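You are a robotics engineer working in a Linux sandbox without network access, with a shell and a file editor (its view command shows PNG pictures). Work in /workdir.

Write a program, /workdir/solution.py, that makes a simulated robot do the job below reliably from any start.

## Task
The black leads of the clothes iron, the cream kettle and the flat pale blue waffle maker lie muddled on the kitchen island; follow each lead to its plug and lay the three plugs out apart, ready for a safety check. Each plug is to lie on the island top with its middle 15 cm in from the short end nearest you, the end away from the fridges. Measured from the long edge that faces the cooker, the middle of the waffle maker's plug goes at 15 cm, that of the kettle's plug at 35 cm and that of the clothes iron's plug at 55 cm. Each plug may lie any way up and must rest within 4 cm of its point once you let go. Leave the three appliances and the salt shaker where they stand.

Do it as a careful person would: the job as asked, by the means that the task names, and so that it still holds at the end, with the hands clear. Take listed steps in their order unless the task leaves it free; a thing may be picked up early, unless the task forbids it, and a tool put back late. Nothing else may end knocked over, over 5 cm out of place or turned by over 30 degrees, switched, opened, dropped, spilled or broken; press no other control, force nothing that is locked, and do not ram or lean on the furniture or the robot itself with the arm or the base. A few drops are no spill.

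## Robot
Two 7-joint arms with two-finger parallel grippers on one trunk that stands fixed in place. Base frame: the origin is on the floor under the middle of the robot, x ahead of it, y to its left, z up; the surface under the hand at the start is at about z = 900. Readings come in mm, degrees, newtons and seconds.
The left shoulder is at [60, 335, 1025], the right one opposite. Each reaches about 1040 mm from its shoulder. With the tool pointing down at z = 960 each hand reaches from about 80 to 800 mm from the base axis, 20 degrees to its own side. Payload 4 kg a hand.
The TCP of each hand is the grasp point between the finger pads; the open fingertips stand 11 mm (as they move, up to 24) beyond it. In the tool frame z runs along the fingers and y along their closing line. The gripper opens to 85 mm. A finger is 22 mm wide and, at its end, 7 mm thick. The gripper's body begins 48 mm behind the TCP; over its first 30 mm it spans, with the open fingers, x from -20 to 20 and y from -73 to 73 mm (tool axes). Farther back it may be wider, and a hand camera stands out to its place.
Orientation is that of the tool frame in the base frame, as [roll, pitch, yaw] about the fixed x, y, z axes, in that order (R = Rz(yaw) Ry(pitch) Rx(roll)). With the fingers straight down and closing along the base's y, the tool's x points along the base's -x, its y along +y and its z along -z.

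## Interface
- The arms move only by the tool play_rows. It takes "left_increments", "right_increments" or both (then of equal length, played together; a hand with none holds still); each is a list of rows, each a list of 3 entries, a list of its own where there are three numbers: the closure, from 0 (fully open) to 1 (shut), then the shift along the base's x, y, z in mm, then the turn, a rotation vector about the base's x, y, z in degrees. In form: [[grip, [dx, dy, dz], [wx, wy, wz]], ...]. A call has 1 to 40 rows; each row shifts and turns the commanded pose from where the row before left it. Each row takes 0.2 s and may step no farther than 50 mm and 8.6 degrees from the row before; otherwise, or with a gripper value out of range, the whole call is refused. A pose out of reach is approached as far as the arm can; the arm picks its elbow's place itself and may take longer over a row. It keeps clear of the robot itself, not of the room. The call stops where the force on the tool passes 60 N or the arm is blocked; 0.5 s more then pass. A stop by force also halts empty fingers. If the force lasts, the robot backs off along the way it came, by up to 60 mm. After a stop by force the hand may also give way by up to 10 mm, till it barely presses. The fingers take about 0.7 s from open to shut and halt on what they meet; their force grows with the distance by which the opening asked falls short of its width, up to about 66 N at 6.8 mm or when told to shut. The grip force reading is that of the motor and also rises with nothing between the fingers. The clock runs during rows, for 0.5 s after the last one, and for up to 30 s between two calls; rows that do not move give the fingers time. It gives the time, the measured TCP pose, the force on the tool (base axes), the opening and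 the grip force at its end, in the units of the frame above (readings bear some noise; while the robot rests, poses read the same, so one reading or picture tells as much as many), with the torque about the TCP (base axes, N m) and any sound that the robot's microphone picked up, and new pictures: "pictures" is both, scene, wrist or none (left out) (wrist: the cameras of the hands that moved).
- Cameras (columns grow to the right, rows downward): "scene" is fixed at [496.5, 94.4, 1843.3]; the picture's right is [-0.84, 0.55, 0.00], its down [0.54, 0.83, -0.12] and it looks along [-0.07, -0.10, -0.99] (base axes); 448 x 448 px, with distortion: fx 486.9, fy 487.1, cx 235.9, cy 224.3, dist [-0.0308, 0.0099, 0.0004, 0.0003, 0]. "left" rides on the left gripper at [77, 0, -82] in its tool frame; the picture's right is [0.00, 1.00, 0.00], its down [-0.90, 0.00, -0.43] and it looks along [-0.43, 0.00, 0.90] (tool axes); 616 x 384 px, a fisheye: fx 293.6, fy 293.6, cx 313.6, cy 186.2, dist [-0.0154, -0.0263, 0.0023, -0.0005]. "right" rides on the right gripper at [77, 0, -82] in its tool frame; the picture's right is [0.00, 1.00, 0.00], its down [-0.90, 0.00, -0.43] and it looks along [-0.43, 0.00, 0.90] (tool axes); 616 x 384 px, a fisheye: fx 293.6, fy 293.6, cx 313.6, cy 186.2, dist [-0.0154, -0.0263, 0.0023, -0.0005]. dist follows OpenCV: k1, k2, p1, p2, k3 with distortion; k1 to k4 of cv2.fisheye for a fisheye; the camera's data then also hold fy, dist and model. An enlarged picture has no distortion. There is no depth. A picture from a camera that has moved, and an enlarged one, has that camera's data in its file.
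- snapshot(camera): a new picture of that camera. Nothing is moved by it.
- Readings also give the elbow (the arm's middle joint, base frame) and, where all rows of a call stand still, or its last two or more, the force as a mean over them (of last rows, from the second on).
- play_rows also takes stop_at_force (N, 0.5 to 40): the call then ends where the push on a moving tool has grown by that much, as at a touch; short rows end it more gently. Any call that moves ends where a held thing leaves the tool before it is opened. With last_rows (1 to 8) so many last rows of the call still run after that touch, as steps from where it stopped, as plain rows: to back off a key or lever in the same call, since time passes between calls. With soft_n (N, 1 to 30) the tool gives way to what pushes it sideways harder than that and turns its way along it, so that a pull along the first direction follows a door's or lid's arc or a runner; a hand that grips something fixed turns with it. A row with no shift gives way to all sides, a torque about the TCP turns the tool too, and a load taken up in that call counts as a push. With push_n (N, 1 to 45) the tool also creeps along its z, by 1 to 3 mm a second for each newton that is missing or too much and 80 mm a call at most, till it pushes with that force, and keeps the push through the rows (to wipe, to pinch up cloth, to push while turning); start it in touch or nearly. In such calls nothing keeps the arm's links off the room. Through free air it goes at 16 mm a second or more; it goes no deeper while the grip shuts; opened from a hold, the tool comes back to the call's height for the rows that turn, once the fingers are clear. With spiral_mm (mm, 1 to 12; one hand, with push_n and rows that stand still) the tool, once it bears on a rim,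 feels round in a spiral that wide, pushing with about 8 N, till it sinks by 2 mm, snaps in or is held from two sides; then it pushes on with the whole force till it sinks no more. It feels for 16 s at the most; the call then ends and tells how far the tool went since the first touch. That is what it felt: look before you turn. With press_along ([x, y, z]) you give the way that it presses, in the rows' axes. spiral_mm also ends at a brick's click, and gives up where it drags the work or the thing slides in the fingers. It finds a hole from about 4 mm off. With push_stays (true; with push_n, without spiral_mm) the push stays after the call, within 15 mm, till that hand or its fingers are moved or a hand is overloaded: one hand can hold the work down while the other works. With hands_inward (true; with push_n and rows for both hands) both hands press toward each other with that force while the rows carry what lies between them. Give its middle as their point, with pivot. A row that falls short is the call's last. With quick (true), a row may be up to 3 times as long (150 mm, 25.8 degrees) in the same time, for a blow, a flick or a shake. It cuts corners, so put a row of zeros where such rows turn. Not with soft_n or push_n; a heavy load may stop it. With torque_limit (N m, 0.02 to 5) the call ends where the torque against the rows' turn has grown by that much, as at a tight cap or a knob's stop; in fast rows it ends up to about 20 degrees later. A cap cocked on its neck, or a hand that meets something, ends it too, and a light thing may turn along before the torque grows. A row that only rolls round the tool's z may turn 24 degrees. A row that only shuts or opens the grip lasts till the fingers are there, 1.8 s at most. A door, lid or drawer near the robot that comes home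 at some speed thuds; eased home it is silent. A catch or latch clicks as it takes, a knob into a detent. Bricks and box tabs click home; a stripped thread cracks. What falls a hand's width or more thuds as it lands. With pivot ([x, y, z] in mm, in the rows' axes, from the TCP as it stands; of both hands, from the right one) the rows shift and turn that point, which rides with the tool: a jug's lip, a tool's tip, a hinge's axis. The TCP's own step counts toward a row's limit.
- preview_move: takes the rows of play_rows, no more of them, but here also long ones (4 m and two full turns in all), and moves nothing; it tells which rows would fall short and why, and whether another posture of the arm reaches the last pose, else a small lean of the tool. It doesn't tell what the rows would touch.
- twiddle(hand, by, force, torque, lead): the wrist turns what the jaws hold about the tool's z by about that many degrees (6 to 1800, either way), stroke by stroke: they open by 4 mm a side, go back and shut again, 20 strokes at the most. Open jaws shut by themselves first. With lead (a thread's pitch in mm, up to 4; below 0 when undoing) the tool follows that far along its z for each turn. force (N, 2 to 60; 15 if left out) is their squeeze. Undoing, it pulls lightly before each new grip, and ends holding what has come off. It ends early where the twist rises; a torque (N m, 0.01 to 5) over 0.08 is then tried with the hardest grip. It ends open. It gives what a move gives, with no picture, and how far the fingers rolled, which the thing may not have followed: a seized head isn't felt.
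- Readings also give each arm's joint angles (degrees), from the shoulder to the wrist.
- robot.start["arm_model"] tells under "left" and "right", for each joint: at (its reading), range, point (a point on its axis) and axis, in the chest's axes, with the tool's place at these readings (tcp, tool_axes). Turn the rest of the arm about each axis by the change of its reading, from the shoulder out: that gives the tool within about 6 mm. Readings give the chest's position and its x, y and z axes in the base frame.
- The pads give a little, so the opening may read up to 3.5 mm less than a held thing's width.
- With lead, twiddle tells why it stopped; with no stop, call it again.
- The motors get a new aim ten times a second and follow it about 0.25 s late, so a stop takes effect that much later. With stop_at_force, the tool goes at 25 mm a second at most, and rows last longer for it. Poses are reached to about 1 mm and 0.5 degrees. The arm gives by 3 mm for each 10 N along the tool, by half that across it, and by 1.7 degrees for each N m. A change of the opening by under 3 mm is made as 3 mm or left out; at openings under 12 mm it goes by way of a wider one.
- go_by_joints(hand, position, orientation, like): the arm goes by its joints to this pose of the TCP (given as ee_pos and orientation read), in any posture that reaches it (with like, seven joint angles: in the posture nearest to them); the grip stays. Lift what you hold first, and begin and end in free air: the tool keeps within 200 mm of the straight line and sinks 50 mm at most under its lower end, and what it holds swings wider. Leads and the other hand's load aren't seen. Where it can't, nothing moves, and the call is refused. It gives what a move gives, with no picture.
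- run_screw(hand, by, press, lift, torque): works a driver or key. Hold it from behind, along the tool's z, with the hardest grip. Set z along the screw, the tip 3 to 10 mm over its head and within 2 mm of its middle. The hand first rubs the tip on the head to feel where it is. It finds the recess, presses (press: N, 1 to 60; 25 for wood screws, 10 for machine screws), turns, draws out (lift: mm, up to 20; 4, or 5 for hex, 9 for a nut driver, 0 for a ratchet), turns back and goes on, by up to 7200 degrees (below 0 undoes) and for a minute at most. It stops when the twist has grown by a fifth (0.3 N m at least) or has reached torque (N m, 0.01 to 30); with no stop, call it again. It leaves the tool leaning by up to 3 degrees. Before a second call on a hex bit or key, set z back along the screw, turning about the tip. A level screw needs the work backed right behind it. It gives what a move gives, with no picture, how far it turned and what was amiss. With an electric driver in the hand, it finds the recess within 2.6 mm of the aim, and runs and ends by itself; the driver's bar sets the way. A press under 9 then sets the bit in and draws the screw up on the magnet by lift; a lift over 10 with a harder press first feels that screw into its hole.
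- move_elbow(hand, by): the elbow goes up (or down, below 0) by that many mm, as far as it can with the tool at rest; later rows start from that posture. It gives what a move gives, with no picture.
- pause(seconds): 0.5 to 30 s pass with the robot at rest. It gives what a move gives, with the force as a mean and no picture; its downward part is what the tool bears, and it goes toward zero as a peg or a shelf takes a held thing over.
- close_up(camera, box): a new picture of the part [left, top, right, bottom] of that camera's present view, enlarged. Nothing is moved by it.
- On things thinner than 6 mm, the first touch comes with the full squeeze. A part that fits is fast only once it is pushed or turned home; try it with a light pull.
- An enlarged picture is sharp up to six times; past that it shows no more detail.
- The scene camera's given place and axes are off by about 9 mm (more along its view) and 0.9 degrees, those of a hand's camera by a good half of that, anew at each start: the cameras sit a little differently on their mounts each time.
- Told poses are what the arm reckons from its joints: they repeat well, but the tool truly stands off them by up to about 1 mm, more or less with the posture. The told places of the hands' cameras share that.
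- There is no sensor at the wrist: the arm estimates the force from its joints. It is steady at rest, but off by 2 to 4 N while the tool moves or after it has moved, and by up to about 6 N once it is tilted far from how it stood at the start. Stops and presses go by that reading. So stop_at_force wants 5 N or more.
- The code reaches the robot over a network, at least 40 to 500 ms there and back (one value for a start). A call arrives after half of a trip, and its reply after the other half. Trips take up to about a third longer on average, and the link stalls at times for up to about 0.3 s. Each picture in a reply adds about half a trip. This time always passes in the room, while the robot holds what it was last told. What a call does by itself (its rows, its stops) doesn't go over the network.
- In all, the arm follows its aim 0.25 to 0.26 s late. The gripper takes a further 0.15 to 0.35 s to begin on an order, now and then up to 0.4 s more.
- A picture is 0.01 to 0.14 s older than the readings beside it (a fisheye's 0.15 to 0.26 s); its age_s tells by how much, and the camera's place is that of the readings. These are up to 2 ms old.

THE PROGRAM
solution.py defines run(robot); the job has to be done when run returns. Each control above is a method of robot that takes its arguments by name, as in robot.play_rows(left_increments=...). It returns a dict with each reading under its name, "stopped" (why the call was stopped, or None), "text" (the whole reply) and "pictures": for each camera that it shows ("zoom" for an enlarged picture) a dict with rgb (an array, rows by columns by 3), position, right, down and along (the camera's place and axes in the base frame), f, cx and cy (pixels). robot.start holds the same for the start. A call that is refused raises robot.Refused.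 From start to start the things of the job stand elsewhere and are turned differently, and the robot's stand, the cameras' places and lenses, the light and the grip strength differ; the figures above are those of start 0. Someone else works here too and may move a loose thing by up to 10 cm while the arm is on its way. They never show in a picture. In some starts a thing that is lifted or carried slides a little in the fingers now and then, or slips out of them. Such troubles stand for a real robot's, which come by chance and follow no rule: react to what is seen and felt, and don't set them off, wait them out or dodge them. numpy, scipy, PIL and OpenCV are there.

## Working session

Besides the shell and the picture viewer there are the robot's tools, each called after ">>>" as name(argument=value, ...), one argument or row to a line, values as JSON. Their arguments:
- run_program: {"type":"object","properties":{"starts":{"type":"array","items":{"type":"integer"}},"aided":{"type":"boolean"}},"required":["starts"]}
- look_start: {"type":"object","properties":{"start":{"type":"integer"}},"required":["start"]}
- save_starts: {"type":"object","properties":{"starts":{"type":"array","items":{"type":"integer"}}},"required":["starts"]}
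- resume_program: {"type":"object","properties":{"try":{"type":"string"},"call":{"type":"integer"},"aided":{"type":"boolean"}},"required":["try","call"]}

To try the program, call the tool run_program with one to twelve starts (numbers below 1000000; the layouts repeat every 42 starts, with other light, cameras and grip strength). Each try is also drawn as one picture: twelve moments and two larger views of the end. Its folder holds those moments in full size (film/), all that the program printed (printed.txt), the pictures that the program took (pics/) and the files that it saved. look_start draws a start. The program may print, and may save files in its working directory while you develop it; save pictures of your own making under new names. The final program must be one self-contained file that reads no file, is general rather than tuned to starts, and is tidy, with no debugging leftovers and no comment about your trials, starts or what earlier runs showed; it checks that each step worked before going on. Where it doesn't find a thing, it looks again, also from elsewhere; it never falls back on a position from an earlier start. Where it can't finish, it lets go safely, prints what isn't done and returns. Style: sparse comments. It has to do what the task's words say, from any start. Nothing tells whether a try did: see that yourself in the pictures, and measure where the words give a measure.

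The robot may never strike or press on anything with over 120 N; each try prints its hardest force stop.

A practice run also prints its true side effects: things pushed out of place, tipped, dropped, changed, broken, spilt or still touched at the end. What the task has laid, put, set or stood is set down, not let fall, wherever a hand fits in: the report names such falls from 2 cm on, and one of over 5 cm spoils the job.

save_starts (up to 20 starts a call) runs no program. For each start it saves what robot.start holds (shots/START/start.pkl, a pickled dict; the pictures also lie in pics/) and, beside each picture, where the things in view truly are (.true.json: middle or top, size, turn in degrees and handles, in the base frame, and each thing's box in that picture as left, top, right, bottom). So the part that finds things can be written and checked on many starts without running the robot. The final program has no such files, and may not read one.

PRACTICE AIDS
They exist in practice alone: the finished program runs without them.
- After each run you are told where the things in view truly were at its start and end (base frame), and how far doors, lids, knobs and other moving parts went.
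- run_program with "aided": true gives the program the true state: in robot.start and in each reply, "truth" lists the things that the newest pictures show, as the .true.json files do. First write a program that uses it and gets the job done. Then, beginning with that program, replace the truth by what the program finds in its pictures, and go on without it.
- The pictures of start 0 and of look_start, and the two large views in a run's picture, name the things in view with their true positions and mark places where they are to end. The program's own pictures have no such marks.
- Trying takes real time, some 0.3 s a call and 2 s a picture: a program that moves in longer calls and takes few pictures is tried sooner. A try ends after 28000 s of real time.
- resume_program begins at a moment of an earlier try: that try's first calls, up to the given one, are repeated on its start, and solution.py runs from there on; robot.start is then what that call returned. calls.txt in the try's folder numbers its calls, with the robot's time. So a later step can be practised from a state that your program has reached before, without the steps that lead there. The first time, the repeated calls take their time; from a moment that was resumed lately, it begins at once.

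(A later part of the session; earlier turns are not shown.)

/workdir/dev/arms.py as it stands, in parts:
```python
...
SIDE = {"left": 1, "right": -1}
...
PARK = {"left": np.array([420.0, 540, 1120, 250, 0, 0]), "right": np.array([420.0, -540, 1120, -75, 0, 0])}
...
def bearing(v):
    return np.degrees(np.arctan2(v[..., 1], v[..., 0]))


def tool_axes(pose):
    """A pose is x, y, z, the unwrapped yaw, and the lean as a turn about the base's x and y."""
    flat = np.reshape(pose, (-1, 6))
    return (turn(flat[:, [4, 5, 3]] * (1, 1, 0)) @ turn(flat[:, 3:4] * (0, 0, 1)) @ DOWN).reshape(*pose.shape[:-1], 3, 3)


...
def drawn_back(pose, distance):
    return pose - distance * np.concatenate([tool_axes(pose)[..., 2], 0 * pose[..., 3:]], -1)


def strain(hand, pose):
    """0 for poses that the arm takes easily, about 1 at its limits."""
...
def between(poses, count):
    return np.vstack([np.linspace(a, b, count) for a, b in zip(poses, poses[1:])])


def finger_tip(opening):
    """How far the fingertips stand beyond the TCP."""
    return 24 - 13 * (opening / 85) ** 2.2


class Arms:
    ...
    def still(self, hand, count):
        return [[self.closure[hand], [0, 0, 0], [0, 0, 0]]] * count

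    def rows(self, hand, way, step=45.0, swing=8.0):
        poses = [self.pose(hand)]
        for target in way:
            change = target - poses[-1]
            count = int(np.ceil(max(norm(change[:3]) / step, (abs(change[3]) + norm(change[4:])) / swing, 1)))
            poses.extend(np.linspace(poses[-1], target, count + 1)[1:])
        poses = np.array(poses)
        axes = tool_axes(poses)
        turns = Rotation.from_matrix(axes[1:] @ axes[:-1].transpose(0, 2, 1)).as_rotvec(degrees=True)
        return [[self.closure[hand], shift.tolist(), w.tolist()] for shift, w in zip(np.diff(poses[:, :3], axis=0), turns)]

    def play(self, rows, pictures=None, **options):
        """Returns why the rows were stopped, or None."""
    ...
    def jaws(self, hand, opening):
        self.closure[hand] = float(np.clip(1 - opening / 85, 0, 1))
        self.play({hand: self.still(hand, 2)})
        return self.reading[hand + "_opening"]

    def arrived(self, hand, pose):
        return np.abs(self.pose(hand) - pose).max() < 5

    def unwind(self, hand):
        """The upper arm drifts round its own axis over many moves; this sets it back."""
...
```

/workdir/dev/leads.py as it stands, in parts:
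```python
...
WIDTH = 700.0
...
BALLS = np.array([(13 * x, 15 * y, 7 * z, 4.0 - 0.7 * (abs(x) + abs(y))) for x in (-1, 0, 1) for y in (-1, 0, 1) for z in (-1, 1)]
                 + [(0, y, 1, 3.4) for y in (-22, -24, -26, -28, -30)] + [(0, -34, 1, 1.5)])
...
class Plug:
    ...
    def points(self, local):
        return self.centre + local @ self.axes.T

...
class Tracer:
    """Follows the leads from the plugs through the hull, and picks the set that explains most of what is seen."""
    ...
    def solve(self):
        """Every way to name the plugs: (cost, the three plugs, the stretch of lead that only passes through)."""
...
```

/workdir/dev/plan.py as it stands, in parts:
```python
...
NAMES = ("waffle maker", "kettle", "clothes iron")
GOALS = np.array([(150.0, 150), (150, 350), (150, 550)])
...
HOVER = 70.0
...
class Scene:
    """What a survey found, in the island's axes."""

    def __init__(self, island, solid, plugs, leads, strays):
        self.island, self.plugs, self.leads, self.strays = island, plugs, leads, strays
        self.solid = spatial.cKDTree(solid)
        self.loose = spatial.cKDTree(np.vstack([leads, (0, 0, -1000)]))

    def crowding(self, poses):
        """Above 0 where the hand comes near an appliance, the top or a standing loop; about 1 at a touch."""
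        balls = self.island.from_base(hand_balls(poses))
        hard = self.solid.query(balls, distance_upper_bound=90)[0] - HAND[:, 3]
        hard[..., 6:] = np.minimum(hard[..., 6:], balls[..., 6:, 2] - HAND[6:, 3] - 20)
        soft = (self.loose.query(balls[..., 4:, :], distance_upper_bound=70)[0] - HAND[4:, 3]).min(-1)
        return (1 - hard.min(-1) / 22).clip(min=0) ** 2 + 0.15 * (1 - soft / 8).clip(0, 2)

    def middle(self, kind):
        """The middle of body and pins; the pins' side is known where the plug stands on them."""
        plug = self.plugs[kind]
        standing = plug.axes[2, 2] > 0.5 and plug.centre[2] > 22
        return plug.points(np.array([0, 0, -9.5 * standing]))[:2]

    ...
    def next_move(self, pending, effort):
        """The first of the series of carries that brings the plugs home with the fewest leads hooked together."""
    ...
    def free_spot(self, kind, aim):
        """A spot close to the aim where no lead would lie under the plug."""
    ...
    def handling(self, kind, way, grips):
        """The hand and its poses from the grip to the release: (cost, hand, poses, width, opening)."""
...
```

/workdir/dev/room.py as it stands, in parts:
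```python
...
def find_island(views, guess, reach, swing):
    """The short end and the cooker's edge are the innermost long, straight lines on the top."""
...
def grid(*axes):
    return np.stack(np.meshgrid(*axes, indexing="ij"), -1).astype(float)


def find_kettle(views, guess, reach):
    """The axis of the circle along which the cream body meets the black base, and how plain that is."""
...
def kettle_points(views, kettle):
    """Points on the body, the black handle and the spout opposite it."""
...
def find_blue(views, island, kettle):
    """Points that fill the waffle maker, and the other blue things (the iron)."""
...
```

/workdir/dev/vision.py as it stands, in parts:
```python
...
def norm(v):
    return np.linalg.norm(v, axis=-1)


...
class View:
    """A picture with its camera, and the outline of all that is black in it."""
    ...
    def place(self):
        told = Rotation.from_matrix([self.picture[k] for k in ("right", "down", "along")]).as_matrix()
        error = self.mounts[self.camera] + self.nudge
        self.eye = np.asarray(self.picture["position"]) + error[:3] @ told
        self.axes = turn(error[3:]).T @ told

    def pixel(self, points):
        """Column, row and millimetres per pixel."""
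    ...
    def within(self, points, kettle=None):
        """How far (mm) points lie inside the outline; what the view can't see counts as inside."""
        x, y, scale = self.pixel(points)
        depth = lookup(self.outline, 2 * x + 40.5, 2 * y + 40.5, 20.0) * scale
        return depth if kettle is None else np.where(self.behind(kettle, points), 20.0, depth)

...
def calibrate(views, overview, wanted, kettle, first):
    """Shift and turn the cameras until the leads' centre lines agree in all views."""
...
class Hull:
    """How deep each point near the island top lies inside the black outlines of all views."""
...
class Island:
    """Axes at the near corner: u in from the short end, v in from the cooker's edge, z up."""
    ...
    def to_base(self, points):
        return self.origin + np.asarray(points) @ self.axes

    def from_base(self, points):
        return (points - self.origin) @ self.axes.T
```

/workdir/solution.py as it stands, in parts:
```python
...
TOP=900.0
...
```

```bash
cd /workdir/dev; cat > job.py <<'EOF'
from plan import *

# Poses from which the hand cameras look at the leads: u, v, z, then yaw and lean.
LOOKS = {"right": np.array([(279, 53, 272, -66, 28, 4), (287, 95, 194, -38, 20, 11),
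                            (54, 254, 198, -27, -14, -22), (-11, 137, 263, -54, -16, -28)], float),
         "left": np.array([(15, 576, 262, 226, -22, -27), (199, 450, 183, 216, -28, -18),
                           (99, 391, 162, 297, -21, -8), (69, 534, 239, 288, -26, -19)], float)}
UP = np.array([0, 0, 1.0, 0, 0, 0])
MOVES = 16


class GiveUp(Exception):
    pass


class Job:
    def __init__(self, robot):
        self.robot, self.arms, self.dice = robot, Arms(robot), np.random.default_rng(0)
        self.mounts = {camera: np.zeros(6) for camera in ("scene", *SIDE)}
        self.calibrated, self.scene, self.wide, self.kettle, self.island = False, None, None, None, None
        self.last_hand, self.failures = "right", 0
        self.expected, self.rebound, self.shunned = {}, {}, []

    def view(self, camera):
        return View(self.arms.reading["pictures"][camera], camera, self.mounts)

    def zoom(self, us, vs):
        x, y, _ = self.wide.pixel(self.island.to_base(grid(us, vs, [0])))
        box = np.clip([x.min(), y.min(), x.max(), y.max()], 0, np.tile(self.wide.rgb.shape[1::-1], 2) - 1)
        return View(self.robot.close_up(camera="scene", box=box.astype(int).tolist())["pictures"]["zoom"], "scene", self.mounts)

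    def overview(self):
        return self.zoom((-30, 420), (-30, 730))

    def get_bearings(self):
        """Find the island and the kettle roughly, so that the hands can go in for a closer look."""
        arms = self.arms
        views = [View(self.robot.start["pictures"][hand], hand, self.mounts) for hand in SIDE]
        for attempt in range(3):
            arms.play({hand: arms.rows(hand, [PARK[hand] + attempt * np.array([-40, 0, 40, 0, 0, 0])]) + arms.still(hand, 3)
                       for hand in SIDE}, pictures="both")
            self.wide = self.view("scene")
            seen = [self.wide] + views * (attempt > 0)
            edges, self.island = find_island(seen, Island((250, -100), -45), 150, 15)
            self.kettle, rim = find_kettle(seen, self.island.to_base([420, 350, 0])[:2], 240)
            log('bearings %.2f %.0f' % (edges, rim), DBG.frame(self.island), DBG.kettle(self.kettle))  #dbg
            if edges > 0.2 and rim > 6:
                break
            views += [self.view(hand) for hand in SIDE]
        solid = self.island.from_base(kettle_points([self.wide], self.kettle))
        self.scene = Scene(self.island, solid, [None] * 3, np.zeros((0, 3)), np.zeros((0, 3)))

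    def route(self, hand, target):
        """Waypoints to the target that keep the hand off the appliances and the leads."""
        start = self.arms.pose(hand)
        hub = self.island.to_base([90, 330 + 110 * SIDE[hand], 170])
        first, last = np.r_[hub, start[3:]], np.r_[hub, target[3:]]
        rise, above = start + UP * max(TOP + 150 - start[2], 0), target + UP * max(TOP + 150 - target[2], 0)

        def cost(way):
            swept = between([start, *way], 12)
            return 100 * self.scene.crowding(swept).max() + 40 * strain(hand, swept).max() + 0.5 * len(way)

        return min(([rise, *via, above, target] for via in ([], [first], [last], [first, last])), key=cost)

    def travel(self, targets, pictures=None):
        arms = self.arms
        for together in (True, False):
            rows = {hand: arms.rows(hand, self.route(hand, pose)) + arms.still(hand, 3 if pictures else 0) for hand, pose in targets.items()}
            if not arms.play(rows, pictures):
                break
        for hand, pose in targets.items():  #dbg
            if not arms.arrived(hand, pose):  #dbg
                log('   OFF', hand, pose.round(), (arms.pose(hand) - pose).round(), np.round(arms.reading[hand + '_joint angles']))  #dbg
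        return all(arms.arrived(hand, pose) for hand, pose in targets.items())

    def look_pose(self, hand, look, spread):
        """The usual pose, or one near it; further from it where that is crowded or earlier looks fell short."""
        offsets = self.dice.normal(size=(40, 6)) * (14, 14, 8, 7, 2, 2) * np.linspace(spread, spread + 2.5, 40)[:, None]
        offsets[:, 2] = abs(offsets[:, 2])
        poses = np.r_[self.island.to_base(look[:3]), look[3:]] + offsets
        return poses[(100 * self.scene.crowding(poses) + 40 * strain(hand, poses) + np.linspace(0, 4, 40)).argmin()]

    def photograph(self, spread):
        views, leaving = [], {}
        for hand in sorted(SIDE, key=lambda hand: hand != self.last_hand):
            self.arms.closure[hand] = 0.0
            for look in LOOKS[hand][::-1 if hand == self.last_hand else 1]:
                self.travel({hand: self.look_pose(hand, look, spread), **leaving}, "wrist")
                if hand in self.arms.reading.get("pictures", ()):
                    views.append(self.view(hand))
                leaving = {}
            leaving = {hand: PARK[hand]}
        self.travel(leaving)
        for hand in SIDE:
            self.arms.unwind(hand)
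        return views + [self.overview(), self.zoom((110, 380), (130, 520))]

    def among_leads(self, points):
        u, v, _ = np.moveaxis(self.island.from_base(points), -1, 0)
        return (u > 25) & (u < 380) & (v > 30) & (v < WIDTH - 30) & (norm(points[..., :2] - self.kettle) > 115)

    def interpret(self, views):
        """The scene that the views show, or None where they don't agree."""
        if not self.calibrated:
            for error in self.mounts.values():
                error[:] = 0
        fit = calibrate(views, views[-2], self.among_leads, self.kettle, not self.calibrated)
        log('  fit', fit and round(fit, 2))  #dbg
        if fit is None or fit < 1.0:
            self.calibrated = False
            return None
        if not self.calibrated:
            self.wide.place()
            edges, found = find_island(views[:-1] + [self.wide], self.island, 70, 3)
            shift, self.island = norm(found.origin - self.island.origin), Island(found.to_base([3, 3, 0])[:2], found.heading)
            log('  island %.2f' % edges, DBG.frame(self.island))  #dbg
            self.calibrated = edges > 0.15 and shift < 45
            if not self.calibrated:
                return None
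        island = self.island
        kettle, rim = find_kettle(views, self.kettle, 110)
        blue = find_blue(views[:-1], island, kettle)
        if rim < 25 or blue is None:
            return None
        self.kettle = kettle
        solid = island.from_base(np.vstack([*blue, kettle_points(views[:-1], kettle)]))
        tracer = Tracer(Hull(views[::-1], island, kettle), island.from_base(np.r_[kettle, TOP])[:2], island.from_base(blue[0]), solid)

        def cost(result):
            return result[0] + sum(min(norm(plug.centre[:2] - self.expected[kind]) / 8, 15) if plug else 15
                                   for kind, plug in enumerate(result[1]) if kind in self.expected)

        results = sorted(tracer.solve(), key=cost)
        _, plugs, through = results[0]
        leads = np.vstack([plug.lead for plug in plugs if plug] + [through])
        strays = tracer.marks[spatial.cKDTree(leads).query(tracer.marks)[0] > 7]
        scene = Scene(island, solid, plugs, leads, strays)
        scene.margin = cost(results[1]) - cost(results[0]) if len(results) > 1 else np.inf
        DBG.survey(self, views, scene, tracer)  #dbg
        return scene

    def survey(self):
        """Look until all three plugs are found and it is plain whose they are."""
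        best = None
        for attempt in range(4):
            scene = self.interpret(self.photograph(min(self.failures + attempt, 2)))
            if scene and (best is None or scene.certainty() > best.certainty() - 0.1):
                best = self.scene = scene
            if best and best.certainty() >= (3.99, 3, 2, 1)[attempt]:
                self.expected.update({kind: plug.centre[:2] for kind, plug in enumerate(best.plugs) if plug})
                return
        raise GiveUp("the plugs can't be made out")

    def in_place(self, view, plug):
        """Whether a fresh view still shows the plug where the survey found it."""
        depth = view.within(self.island.to_base(plug.points(BALLS[:, :3])), self.kettle)
        log('   in place', np.sort(depth)[:4].round(1))  #dbg
        return np.sort(depth)[1] > -2

    def grips(self, kind):
        """The ways to take a plug; those like a grip that failed come later."""
        grips = self.scene.grips(kind)
        for tcp, axes, width in self.shunned:
            grips = [(grip[0] + 25 * (norm(grip[1] - tcp) < 25) * (0.4 + (grip[3] == width) * max(1 - norm(grip[1] - tcp) / 25, 0.3)), *grip[1:])
                     for grip in grips]
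        return sorted(grips, key=lambda grip: grip[0])[:60]

    def choose(self, pending):
        """The next carry: which plug, which way, whether that takes it home, and how the hand does it."""
        scene = self.scene
        grips = [self.grips(kind) if plug else [] for kind, plug in enumerate(scene.plugs)]
        effort = [own[0][0] if own else 1e4 for own in grips]
        move = scene.next_move(pending, effort)
        if move is None:
            kind = min(pending, key=effort.__getitem__)
            move = 0, (kind, np.array([scene.plugs[kind].centre[:2], GOALS[kind]]), True)
        kind, way, home = move[1]
        if not grips[kind]:
            return None
        way = way.copy()
        if home:
            way[-1] = scene.free_spot(kind, way[-1])
        plan = scene.handling(kind, way, grips[kind])
        if home and kind in self.rebound and abs(plan[2][-1, 3] - plan[2][0, 3]) < 50:
            way[-1] = GOALS[kind] - self.rebound[kind] * min(0.8, 45 / (norm(self.rebound[kind]) + 1e-9))
            plan = scene.handling(kind, way, grips[kind])
        log('MOVE', 'WKI'[kind], 'home' if home else 'ASIDE', 'score %.0f' % move[0], 'effort', np.round(effort), 'way', way.round().ravel())  #dbg
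        log('   cost %.0f' % plan[0], plan[1], plan[2][0].round(), plan[2][-1].round(), 'width', plan[3])  #dbg
        return kind, way, home, plan[1:]

    def take(self, plug, hand, pose, width, opening):
        arms = self.arms
        hover = drawn_back(pose, HOVER)
        if not self.travel({hand: hover}, "wrist") or not self.in_place(self.view(hand), plug):
            return False
        arms.jaws(hand, opening)
        arms.move(hand, [drawn_back(pose, 45)], step=15)
        arms.move(hand, [pose], step=5, stop_at_force=10)
        DBG.show('   down')  #dbg
        if norm(arms.pose(hand)[:3] - pose[:3]) > 6:
            return False
        held = arms.jaws(hand, max(width - 16, 0))
        DBG.show('   grip %.1f' % held)  #dbg
        return abs(held - width) < 2.5 or width == 11 and 7 < held < 13 or width == 23 and 39 < held < 45

    def carry(self, hand, poses):
        """Lift, cross over and set down by touch. Where the lead tugs, the plug is set down short of that place."""
        arms = self.arms
        trail = [arms.pose(hand)]
        stopped = arms.move(hand, poses[1:-1], step=5, swing=4, stop_at_force=9)
        DBG.show('   over')  #dbg
        if stopped and "left the tool" in stopped:
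            return False
        pose = arms.pose(hand)
        if stopped:
            back = trail[0][:2] - pose[:2]
            pose[:2] += back * min(1, 30 / (norm(back) + 1e-9))
            arms.move(hand, [pose], step=10)
        axes, width = tool_axes(pose), arms.reading[hand + "_opening"]
        pose[2] = TOP + 3 - axes[2, 2] * finger_tip(width) + 11 * abs(axes[2, 0]) + (width / 2 + 7) * abs(axes[2, 1])
        arms.move(hand, [pose], step=5, stop_at_force=7)
        DBG.show('   set  z%.0f' % arms.pose(hand)[2])  #dbg
        return not stopped

    def release(self, hand, opening):
        arms = self.arms
        if arms.pose(hand)[2] < TOP + 100:
            arms.jaws(hand, max(opening, arms.reading[hand + "_opening"]))
            arms.move(hand, [drawn_back(arms.pose(hand), HOVER)], step=12)
        DBG.show('   free')  #dbg

    def shift_one(self, pending):
        choice = self.choose(pending) if pending else None
        if choice is None:
            self.failures += 1
            return self.survey()
        kind, way, home, (hand, poses, width, opening) = choice
        self.last_hand = hand
        taken = self.take(self.scene.plugs[kind], hand, poses[0], width, opening)
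        carried = taken and self.carry(hand, poses)
        self.release(hand, opening)
        self.failures = 0 if carried else self.failures + 1
        self.rebound.pop(kind, None)
        if carried:
            self.expected[kind] = way[-1]
        else:
            log('   FAILED', 'carry' if taken else 'take')  #dbg
            self.shunned.append((self.island.from_base(poses[0, :3]), tool_axes(poses[0]), width))
        self.survey()
        if carried and home and self.scene.plugs[kind]:
            self.rebound[kind] = self.scene.middle(kind) - way[-1]

    def astray(self, tolerance):
        return [kind for kind in range(3) if self.scene.error(kind) > tolerance]

    def work(self):
        self.get_bearings()
        self.survey()
        for count in range(MOVES):
            pending = self.astray(np.interp(count, (4, 12), (22, 30)))
            if not pending:
                self.robot.pause(seconds=2)
                view = self.overview()
                if all(self.in_place(view, plug) for plug in self.scene.plugs):
                    return
            self.shift_one([kind for kind in pending if self.scene.plugs[kind]])
        if self.astray(35):
            raise GiveUp("too many tries")


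def run(robot):
    robot = DBG.wrap(robot)  #dbg
    job = Job(robot)
    try:
        job.work()
        print("The three plugs lie at their points.")
    except (GiveUp, robot.Refused) as reason:
        print("Not done (%s): the plug of the %s." % (reason, " and of the ".join(NAMES[kind] for kind in job.astray(35))))
    finally:  #dbg
        DBG.finish()  #dbg
EOF
python - <<'EOF'
import re
p='/workdir/dev/plan.py'; s=open(p).read()
s=s.replace('''    def __init__(self, island, solid, plugs, leads, strays):
        self.island, self.plugs, self.leads, self.strays = island, plugs, leads, strays
''','''    def __init__(self, island, solid, plugs, leads, strays, margin=0.0):
        self.island, self.plugs, self.leads, self.strays, self.margin = island, plugs, leads, strays, margin
''')
s=s.replace('''    def crowding(self, poses):''','''    def certainty(self):
        """One for each plug found, and up to one more as the naming is plainly better than any other."""
        return sum(plug is not None for plug in self.plugs) + min(self.margin / 15, 1)

    def crowding(self, poses):''')
open(p,'w').write(s)
p='/workdir/dev/job.py'; s=open(p).read()
s=s.replace('''        scene = Scene(island, solid, plugs, leads, strays)
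        scene.margin = cost(results[1]) - cost(results[0]) if len(results) > 1 else np.inf
''','''        scene = Scene(island, solid, plugs, leads, strays, cost(results[1]) - cost(results[0]))
''')
open(p,'w').write(s)
p='/workdir/dev/arms.py'; s=open(p).read()
s=s.replace('''            change = target - poses[-1]
            count = int(np.ceil(max(norm(change[:3]) / step, (abs(change[3]) + norm(change[4:])) / swing, 1)))
''','''            change = target - poses[-1]
            count = int(np.ceil(max(norm(change[:3]) / step, (abs(change[3]) + norm(change[4:])) / swing, 1e-3 * (len(poses) == 1))))
''')
open(p,'w').write(s)
EOF
cat > dbg.py <<'EOF'
import pickle as _pickle, time as _time


class _Dbg:
    N = ['waffle iron plug', 'kettle base plug', 'iron plug']
    U = np.array([1, -1, 0]) / 2 ** .5
    V = np.array([1, 1, 0]) / 2 ** .5

    def __init__(s):
        s.T, s.T0, s.O, s.n, s.clock, s.t0, s.notes = {}, {}, None, 0, 0, _time.time(), []
        np.set_printoptions(linewidth=220, suppress=True)

    def log(s, *a):
        t = ' '.join(map(str, a))
        for k in ('FAILED', 'OFF', 'ASIDE', 'MOVE', 'left the tool', 'WRONG', 'MISSING', 'unwind'):
            if k in t: s.notes.append(k)
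        with open('log.txt', 'a') as f: f.write(t + '\n')

    def upd(s, r):
        s.clock = r.get('clock', s.clock)
        for t in r.get('truth') or ():
            s.T[t['name']] = t; s.T0.setdefault(t['name'], t)
        if s.O is None and 'island top' in s.T: s.O = np.array(s.T['island top']['top']) - 630 * s.U - 351 * s.V
        if s.O is None and 'kettle base' in s.T: s.O = np.array([*s.T['kettle base']['centre'][:2], 900]) - 419 * s.U - 336 * s.V

    def wrap(s, robot):
        s.robot = robot; s.upd(robot.start)

        class P:
            def __getattr__(self, k):
                f = getattr(robot, k)
                if k in ('start', 'Refused'): return f
                def g(**kw):
                    r = f(**kw); s.upd(r); return r
                return g
        return P()

    def uv(s, p):
        d = np.array(p) - s.O; return np.array([d @ s.U, d @ s.V, d[2]])

    def frame(s, isl):
        if s.O is None: return isl.origin.round(), round(isl.heading, 1)
        return [(s.uv(isl.to_base([150, v, 0]))[:2] - (150, v)).round().tolist() for v in (150, 550)]

    def kettle(s, k):
        return (k - s.T['kettle base']['centre'][:2]).round() if 'kettle base' in s.T else k.round()

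    def errs(s):
        return np.array([norm(s.uv(s.T[n]['centre'])[:2] - g) for n, g in zip(s.N, GOALS)]).round()

    def shifts(s):
        return {n: round(float(norm(np.array(t['centre']) - s.T0[n]['centre']))) for n, t in s.T.items()
                if 'centre' in t and 'plug' not in n and 'cord' not in n and norm(np.array(t['centre']) - s.T0[n]['centre']) > 2}

    def show(s, tag):
        if s.O is None: return s.log(tag, 't%.0f' % s.clock)
        s.log('%-14s' % tag, ' '.join('%s(%4d,%4d,%3d) y%4d t%3d' % (n[0], *s.uv(s.T[n]['centre']), wrap(s.T[n]['yaw'] + 135), s.T[n]['tilt']) for n in s.N), s.errs(), 't%.0f' % s.clock, s.shifts() or '')

    def survey(s, job, views, scene, tracer):
        msg = ''
        for k, (p, n) in enumerate(zip(scene.plugs, s.N)):
            if not p: msg += '| MISSING '; continue
            msg += '| %s m%d L%d ' % (scene.middle(k).round(), p.misfit, 5 * len(p.lead))
            if n in s.T:
                ax = scene.island.axes.T @ p.axes; e = norm(scene.island.to_base([*scene.middle(k), 0])[:2] - s.T[n]['centre'][:2])
                msg += 'e%d y%d t%d/%d %s' % (e, wrap(bearing(ax[:, 0]) - s.T[n]['yaw']), np.degrees(np.arccos(ax[2, 2])), s.T[n]['tilt'], 'WRONG ' * int(e > 25))
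        s.log('SURVEY %d margin %.0f' % (s.n, scene.margin), msg, 'strays', len(scene.strays))
        s.show('  truth')
        _pickle.dump(dict(pics=[dict(v.picture, cam=v.camera) for v in views], mounts=job.mounts, nudges=[v.nudge for v in views], O=s.O, K=job.kettle,
                          island=(job.island.origin[:2], job.island.heading), T=dict(s.T), solid=scene.solid.data, w=np.c_[tracer.waffle.data, np.full(tracer.waffle.n, 15)],
                          plugs=[p and vars(p) for p in scene.plugs], leads=scene.leads, strays=scene.strays), open('s%d.pkl' % s.n, 'wb'))
        s.n += 1

    def finish(s):
        s.show('FINAL')
        print(s.errs() if s.O is not None else '', 'surveys', s.n, {k: s.notes.count(k) for k in set(s.notes)}, s.shifts(), 't%.0f real %.0f' % (s.clock, _time.time() - s.t0))


DBG = _Dbg()
log = DBG.log
EOF
cat > build.py <<'EOF'
import sys,re
final=len(sys.argv)>1 and sys.argv[1]=='final'
parts=[]
for n in ('vision','room','leads','arms','plan','job'):
    s=open(f'/workdir/dev/{n}.py').read()
    s=re.sub(r'^from (vision|room|leads|arms|plan) import \*\n+','',s)
    if final: s=''.join(l for l in s.splitlines(True) if not l.rstrip().endswith('#dbg'))
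    parts.append(s.strip('\n'))
if not final: parts.append(open('/workdir/dev/dbg.py').read().strip('\n'))
head='"""Follow three muddled leads to their plugs and lay the plugs out on the kitchen island."""\n'
src=head+'\n\n\n'.join(parts)+'\n'
compile(src,'solution.py','exec')
open(sys.argv[2] if len(sys.argv)>2 else '/workdir/solution.py','w').write(src); print(len(src.splitlines()),'lines')
EOF
python build.py; python -m pyflakes ../solution.py 2>&1 | head
```

```text
1239 lines
python3.13: No module named pyflakes
```

>>> run_program(
  starts=[0,22,23,29],
  aided=true,
)

```text
start 0: the program ran to its end; ended at 1320 s after 368 calls; force stops 0; side effects: none; picture: runs/009_start0/film.png
truly, at the start (base frame, mm): waffle iron plug middle [486.0, -146.0, 922.0], turned 128.0 degrees; island top top [887.0, -329.0, 900.0], turned -45.0 degrees; kettle base plug middle [548.0, -110.0, 921.0], turned -122.0 degrees; iron plug middle [723.0, -23.0, 921.0], turned -48.0 degrees; waffle iron cord middle [599.0, -116.0, 928.0]; kettle base cord middle [561.0, -56.0, 916.0]; kettle lid middle [730.0, -188.0, 1115.0], turned to -0.0 degrees (shut 0.0, open 82.0); waffle iron lid middle [628.0, -402.0, 955.0], turned to -0.0 degrees (shut 0.0, open 100.0); kettle middle [751.0, -169.0, 1014.0], turned 45.0 degrees; iron cord middle [695.0, -82.0, 917.0]; waffle iron middle [635.0, -408.0, 931.0], turned 45.0 degrees; kettle base middle [728.0, -191.0, 911.0], turned 45.0 degrees
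truly, at the end (base frame, mm): waffle iron plug middle [381.0, -119.0, 921.0], turned 25.0 degrees; island top top [887.0, -329.0, 900.0], turned -45.0 degrees; kettle base plug middle [550.0, 5.0, 919.0], turned 172.0 degrees; iron plug middle [691.0, 133.0, 921.0], turned -41.0 degrees; waffle iron lid middle [628.0, -402.0, 955.0], turned to -0.0 degrees (shut 0.0, open 100.0); waffle iron middle [635.0, -408.0, 931.0], turned 45.0 degrees; waffle iron dial middle [758.0, -461.0, 931.0], turned to 0.0 degrees (shut 0.0, open 200.0)
truly, parts that move: kettle lid turns from 0 (shut) to 82 (open) degrees: -0 at the start, -0 to -0 on the way, -0 at the end; waffle iron lid turns from 0 (shut) to 100 (open) degrees: -0 at the start, -0 to -0 on the way, -0 at the end; waffle iron dial turns from 0 (shut) to 200 (open) degrees: 0 at the start, 0 to 0 on the way, 0 at the end; kettle switch turns from 0 (shut) to 14 (open) degrees: 0 at the start, 0 to 0 on the way, 0 at the end; right stool seat slides from 0 (shut) to 140 (open) mm: 135 at the start, 135 to 135 on the way, 135 at the end; iron heat dial turns from 0 (shut) to 270 (open) degrees: 0 at the start, 0 to 0 on the way, 0 at the end
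The three plugs lie at their points.
[28.  6. 18.] surveys 19 {'MOVE': 16, 'MISSING': 2, 'unwind': 6, 'FAILED': 2, 'ASIDE': 1} {} t1319 real 3764

start 22: the program ran to its end; ended at 454 s after 120 calls; force stops 0; side effects: kettle base plug was dropped, not set down; kettle base plug was let fall 9 cm into its place; picture: runs/009_start22/film.png
truly, at the start (base frame, mm): waffle iron plug middle [513.0, -257.0, 920.0], turned -35.0 degrees; island top top [887.0, -329.0, 900.0], turned -45.0 degrees; kettle base plug middle [598.0, -122.0, 921.0], turned 124.0 degrees; iron plug middle [611.0, -4.0, 920.0], turned -41.0 degrees; waffle iron cord middle [492.0, -239.0, 907.0]; kettle lid middle [730.0, -188.0, 1115.0], turned to -0.0 degrees (shut 0.0, open 82.0); waffle iron lid middle [628.0, -402.0, 955.0], turned to -0.0 degrees (shut 0.0, open 100.0); kettle base cord middle [639.0, -97.0, 935.0]; waffle iron middle [635.0, -408.0, 931.0], turned 45.0 degrees; kettle middle [751.0, -169.0, 1014.0], turned 45.0 degrees; kettle base middle [728.0, -191.0, 911.0], turned 45.0 degrees; iron cord middle [660.0, -56.0, 870.0]
truly, at the end (base frame, mm): waffle iron plug middle [403.0, -129.0, 920.0], turned -167.0 degrees; island top top [887.0, -329.0, 900.0], turned -45.0 degrees; kettle base plug middle [564.0, 11.0, 921.0], turned 166.0 degrees; iron plug middle [681.0, 139.0, 920.0], turned -39.0 degrees; waffle iron lid middle [628.0, -402.0, 955.0], turned to -0.0 degrees (shut 0.0, open 100.0); waffle iron middle [635.0, -408.0, 931.0], turned 45.0 degrees; waffle iron dial middle [758.0, -461.0, 931.0], turned to 0.0 degrees (shut 0.0, open 200.0)
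truly, parts that move: kettle lid turns from 0 (shut) to 82 (open) degrees: -0 at the start, -0 to -0 on the way, -0 at the end; waffle iron lid turns from 0 (shut) to 100 (open) degrees: -0 at the start, -0 to -0 on the way, -0 at the end; waffle iron dial turns from 0 (shut) to 200 (open) degrees: 0 at the start, 0 to 0 on the way, 0 at the end; kettle switch turns from 0 (shut) to 14 (open) degrees: 0 at the start, 0 to 0 on the way, 0 at the end; right stool seat slides from 0 (shut) to 140 (open) mm: 135 at the start, 135 to 135 on the way, 135 at the end; iron heat dial turns from 0 (shut) to 270 (open) degrees: 0 at the start, 0 to 0 on the way, 0 at the end
The three plugs lie at their points.
[ 4. 17. 14.] surveys 6 {'FAILED': 1, 'MOVE': 5, 'unwind': 3} {'kettle lid': 2, 'kettle': 2, 'kettle base': 2, 'kettle switch': 2} t453 real 1084

start 23: the program ran to its end; ended at 358 s after 97 calls; force stops 0; side effects: none; picture: runs/009_start23/film.png
truly, at the start (base frame, mm): waffle iron plug middle [598.0, -121.0, 921.0], turned 74.0 degrees; island top top [958.0, -258.0, 900.0], turned -45.0 degrees; kettle base plug middle [693.0, 21.0, 921.0], turned 64.0 degrees; iron plug middle [717.0, 107.0, 921.0], turned 65.0 degrees; waffle iron cord middle [669.0, -132.0, 959.0]; kettle lid middle [801.0, -117.0, 1115.0], turned to -0.0 degrees (shut 0.0, open 82.0); kettle base cord middle [729.0, 5.0, 941.0]; waffle iron lid middle [699.0, -331.0, 955.0], turned to -0.0 degrees (shut 0.0, open 100.0); kettle middle [821.0, -98.0, 1014.0], turned 45.0 degrees; waffle iron middle [705.0, -338.0, 931.0], turned 45.0 degrees; kettle base middle [799.0, -120.0, 911.0], turned 45.0 degrees
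truly, at the end (base frame, mm): waffle iron plug middle [492.0, -77.0, 922.0], turned -179.0 degrees; island top top [958.0, -258.0, 900.0], turned -45.0 degrees; kettle base plug middle [631.0, 86.0, 921.0], turned 140.0 degrees; iron plug middle [765.0, 220.0, 921.0], turned 42.0 degrees; waffle iron lid middle [699.0, -331.0, 955.0], turned to -0.0 degrees (shut 0.0, open 100.0); waffle iron middle [705.0, -338.0, 931.0], turned 45.0 degrees
truly, parts that move: kettle lid turns from 0 (shut) to 82 (open) degrees: -0 at the start, -0 to -0 on the way, -0 at the end; waffle iron lid turns from 0 (shut) to 100 (open) degrees: -0 at the start, -0 to -0 on the way, -0 at the end; kettle switch turns from 0 (shut) to 14 (open) degrees: 0 at the start, 0 to 0 on the way, 0 at the end; right stool seat slides from 0 (shut) to 140 (open) mm: 135 at the start, 135 to 135 on the way, 135 at the end; iron heat dial turns from 0 (shut) to 270 (open) degrees: 0 at the start, 0 to 0 on the way, 0 at the end; waffle iron dial turns from 0 (shut) to 200 (open) degrees: 0 at the start, 0 to 0 on the way, 0 at the end
The three plugs lie at their points.
[23. 14.  6.] surveys 5 {'MOVE': 4, 'unwind': 1} {} t358 real 869

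start 29: the program ran to its end; ended at 1271 s after 352 calls; force stops 0; side effects: none; picture: runs/009_start29/film.png
truly, at the start (base frame, mm): waffle iron plug middle [710.0, -86.0, 921.0], turned -172.0 degrees; island top top [993.0, -293.0, 900.0], turned -45.0 degrees; kettle base plug middle [719.0, -7.0, 921.0], turned -52.0 degrees; iron plug middle [859.0, 53.0, 921.0], turned -74.0 degrees; waffle iron cord middle [638.0, -134.0, 912.0]; kettle base cord middle [682.0, -84.0, 929.0]; kettle lid middle [836.0, -153.0, 1115.0], turned to -0.0 degrees (shut 0.0, open 82.0); waffle iron lid middle [734.0, -367.0, 955.0], turned to -0.0 degrees (shut 0.0, open 100.0); kettle middle [857.0, -133.0, 1014.0], turned 45.0 degrees; waffle iron middle [741.0, -373.0, 931.0], turned 45.0 degrees
truly, at the end (base frame, mm): waffle iron plug middle [546.0, 32.0, 920.0], turned -50.0 degrees; island top top [993.0, -293.0, 900.0], turned -45.0 degrees; kettle base plug middle [636.0, 63.0, 923.0], turned -15.0 degrees; iron plug middle [797.0, 169.0, 918.0], turned -75.0 degrees; waffle iron lid middle [734.0, -367.0, 955.0], turned to -0.0 degrees (shut 0.0, open 100.0); waffle iron middle [741.0, -373.0, 931.0], turned 45.0 degrees
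truly, parts that move: kettle lid turns from 0 (shut) to 82 (open) degrees: -0 at the start, -0 to -0 on the way, -0 at the end; waffle iron lid turns from 0 (shut) to 100 (open) degrees: -0 at the start, -0 to -0 on the way, -0 at the end; waffle iron dial turns from 0 (shut) to 200 (open) degrees: 0 at the start, 0 to 0 on the way, 0 at the end; kettle switch turns from 0 (shut) to 14 (open) degrees: 0 at the start, 0 to 0 on the way, 0 at the end; right stool seat slides from 0 (shut) to 140 (open) mm: 135 at the start, 135 to 135 on the way, 135 at the end; iron heat dial turns from 0 (shut) to 270 (open) degrees: 0 at the start, 0 to 0 on the way, 0 at the end
Not done (too many tries): the plug of the waffle maker.
[132.  24.  18.] surveys 19 {'MOVE': 16, 'FAILED': 5, 'ASIDE': 2, 'unwind': 6} {} t1270 real 3138
```

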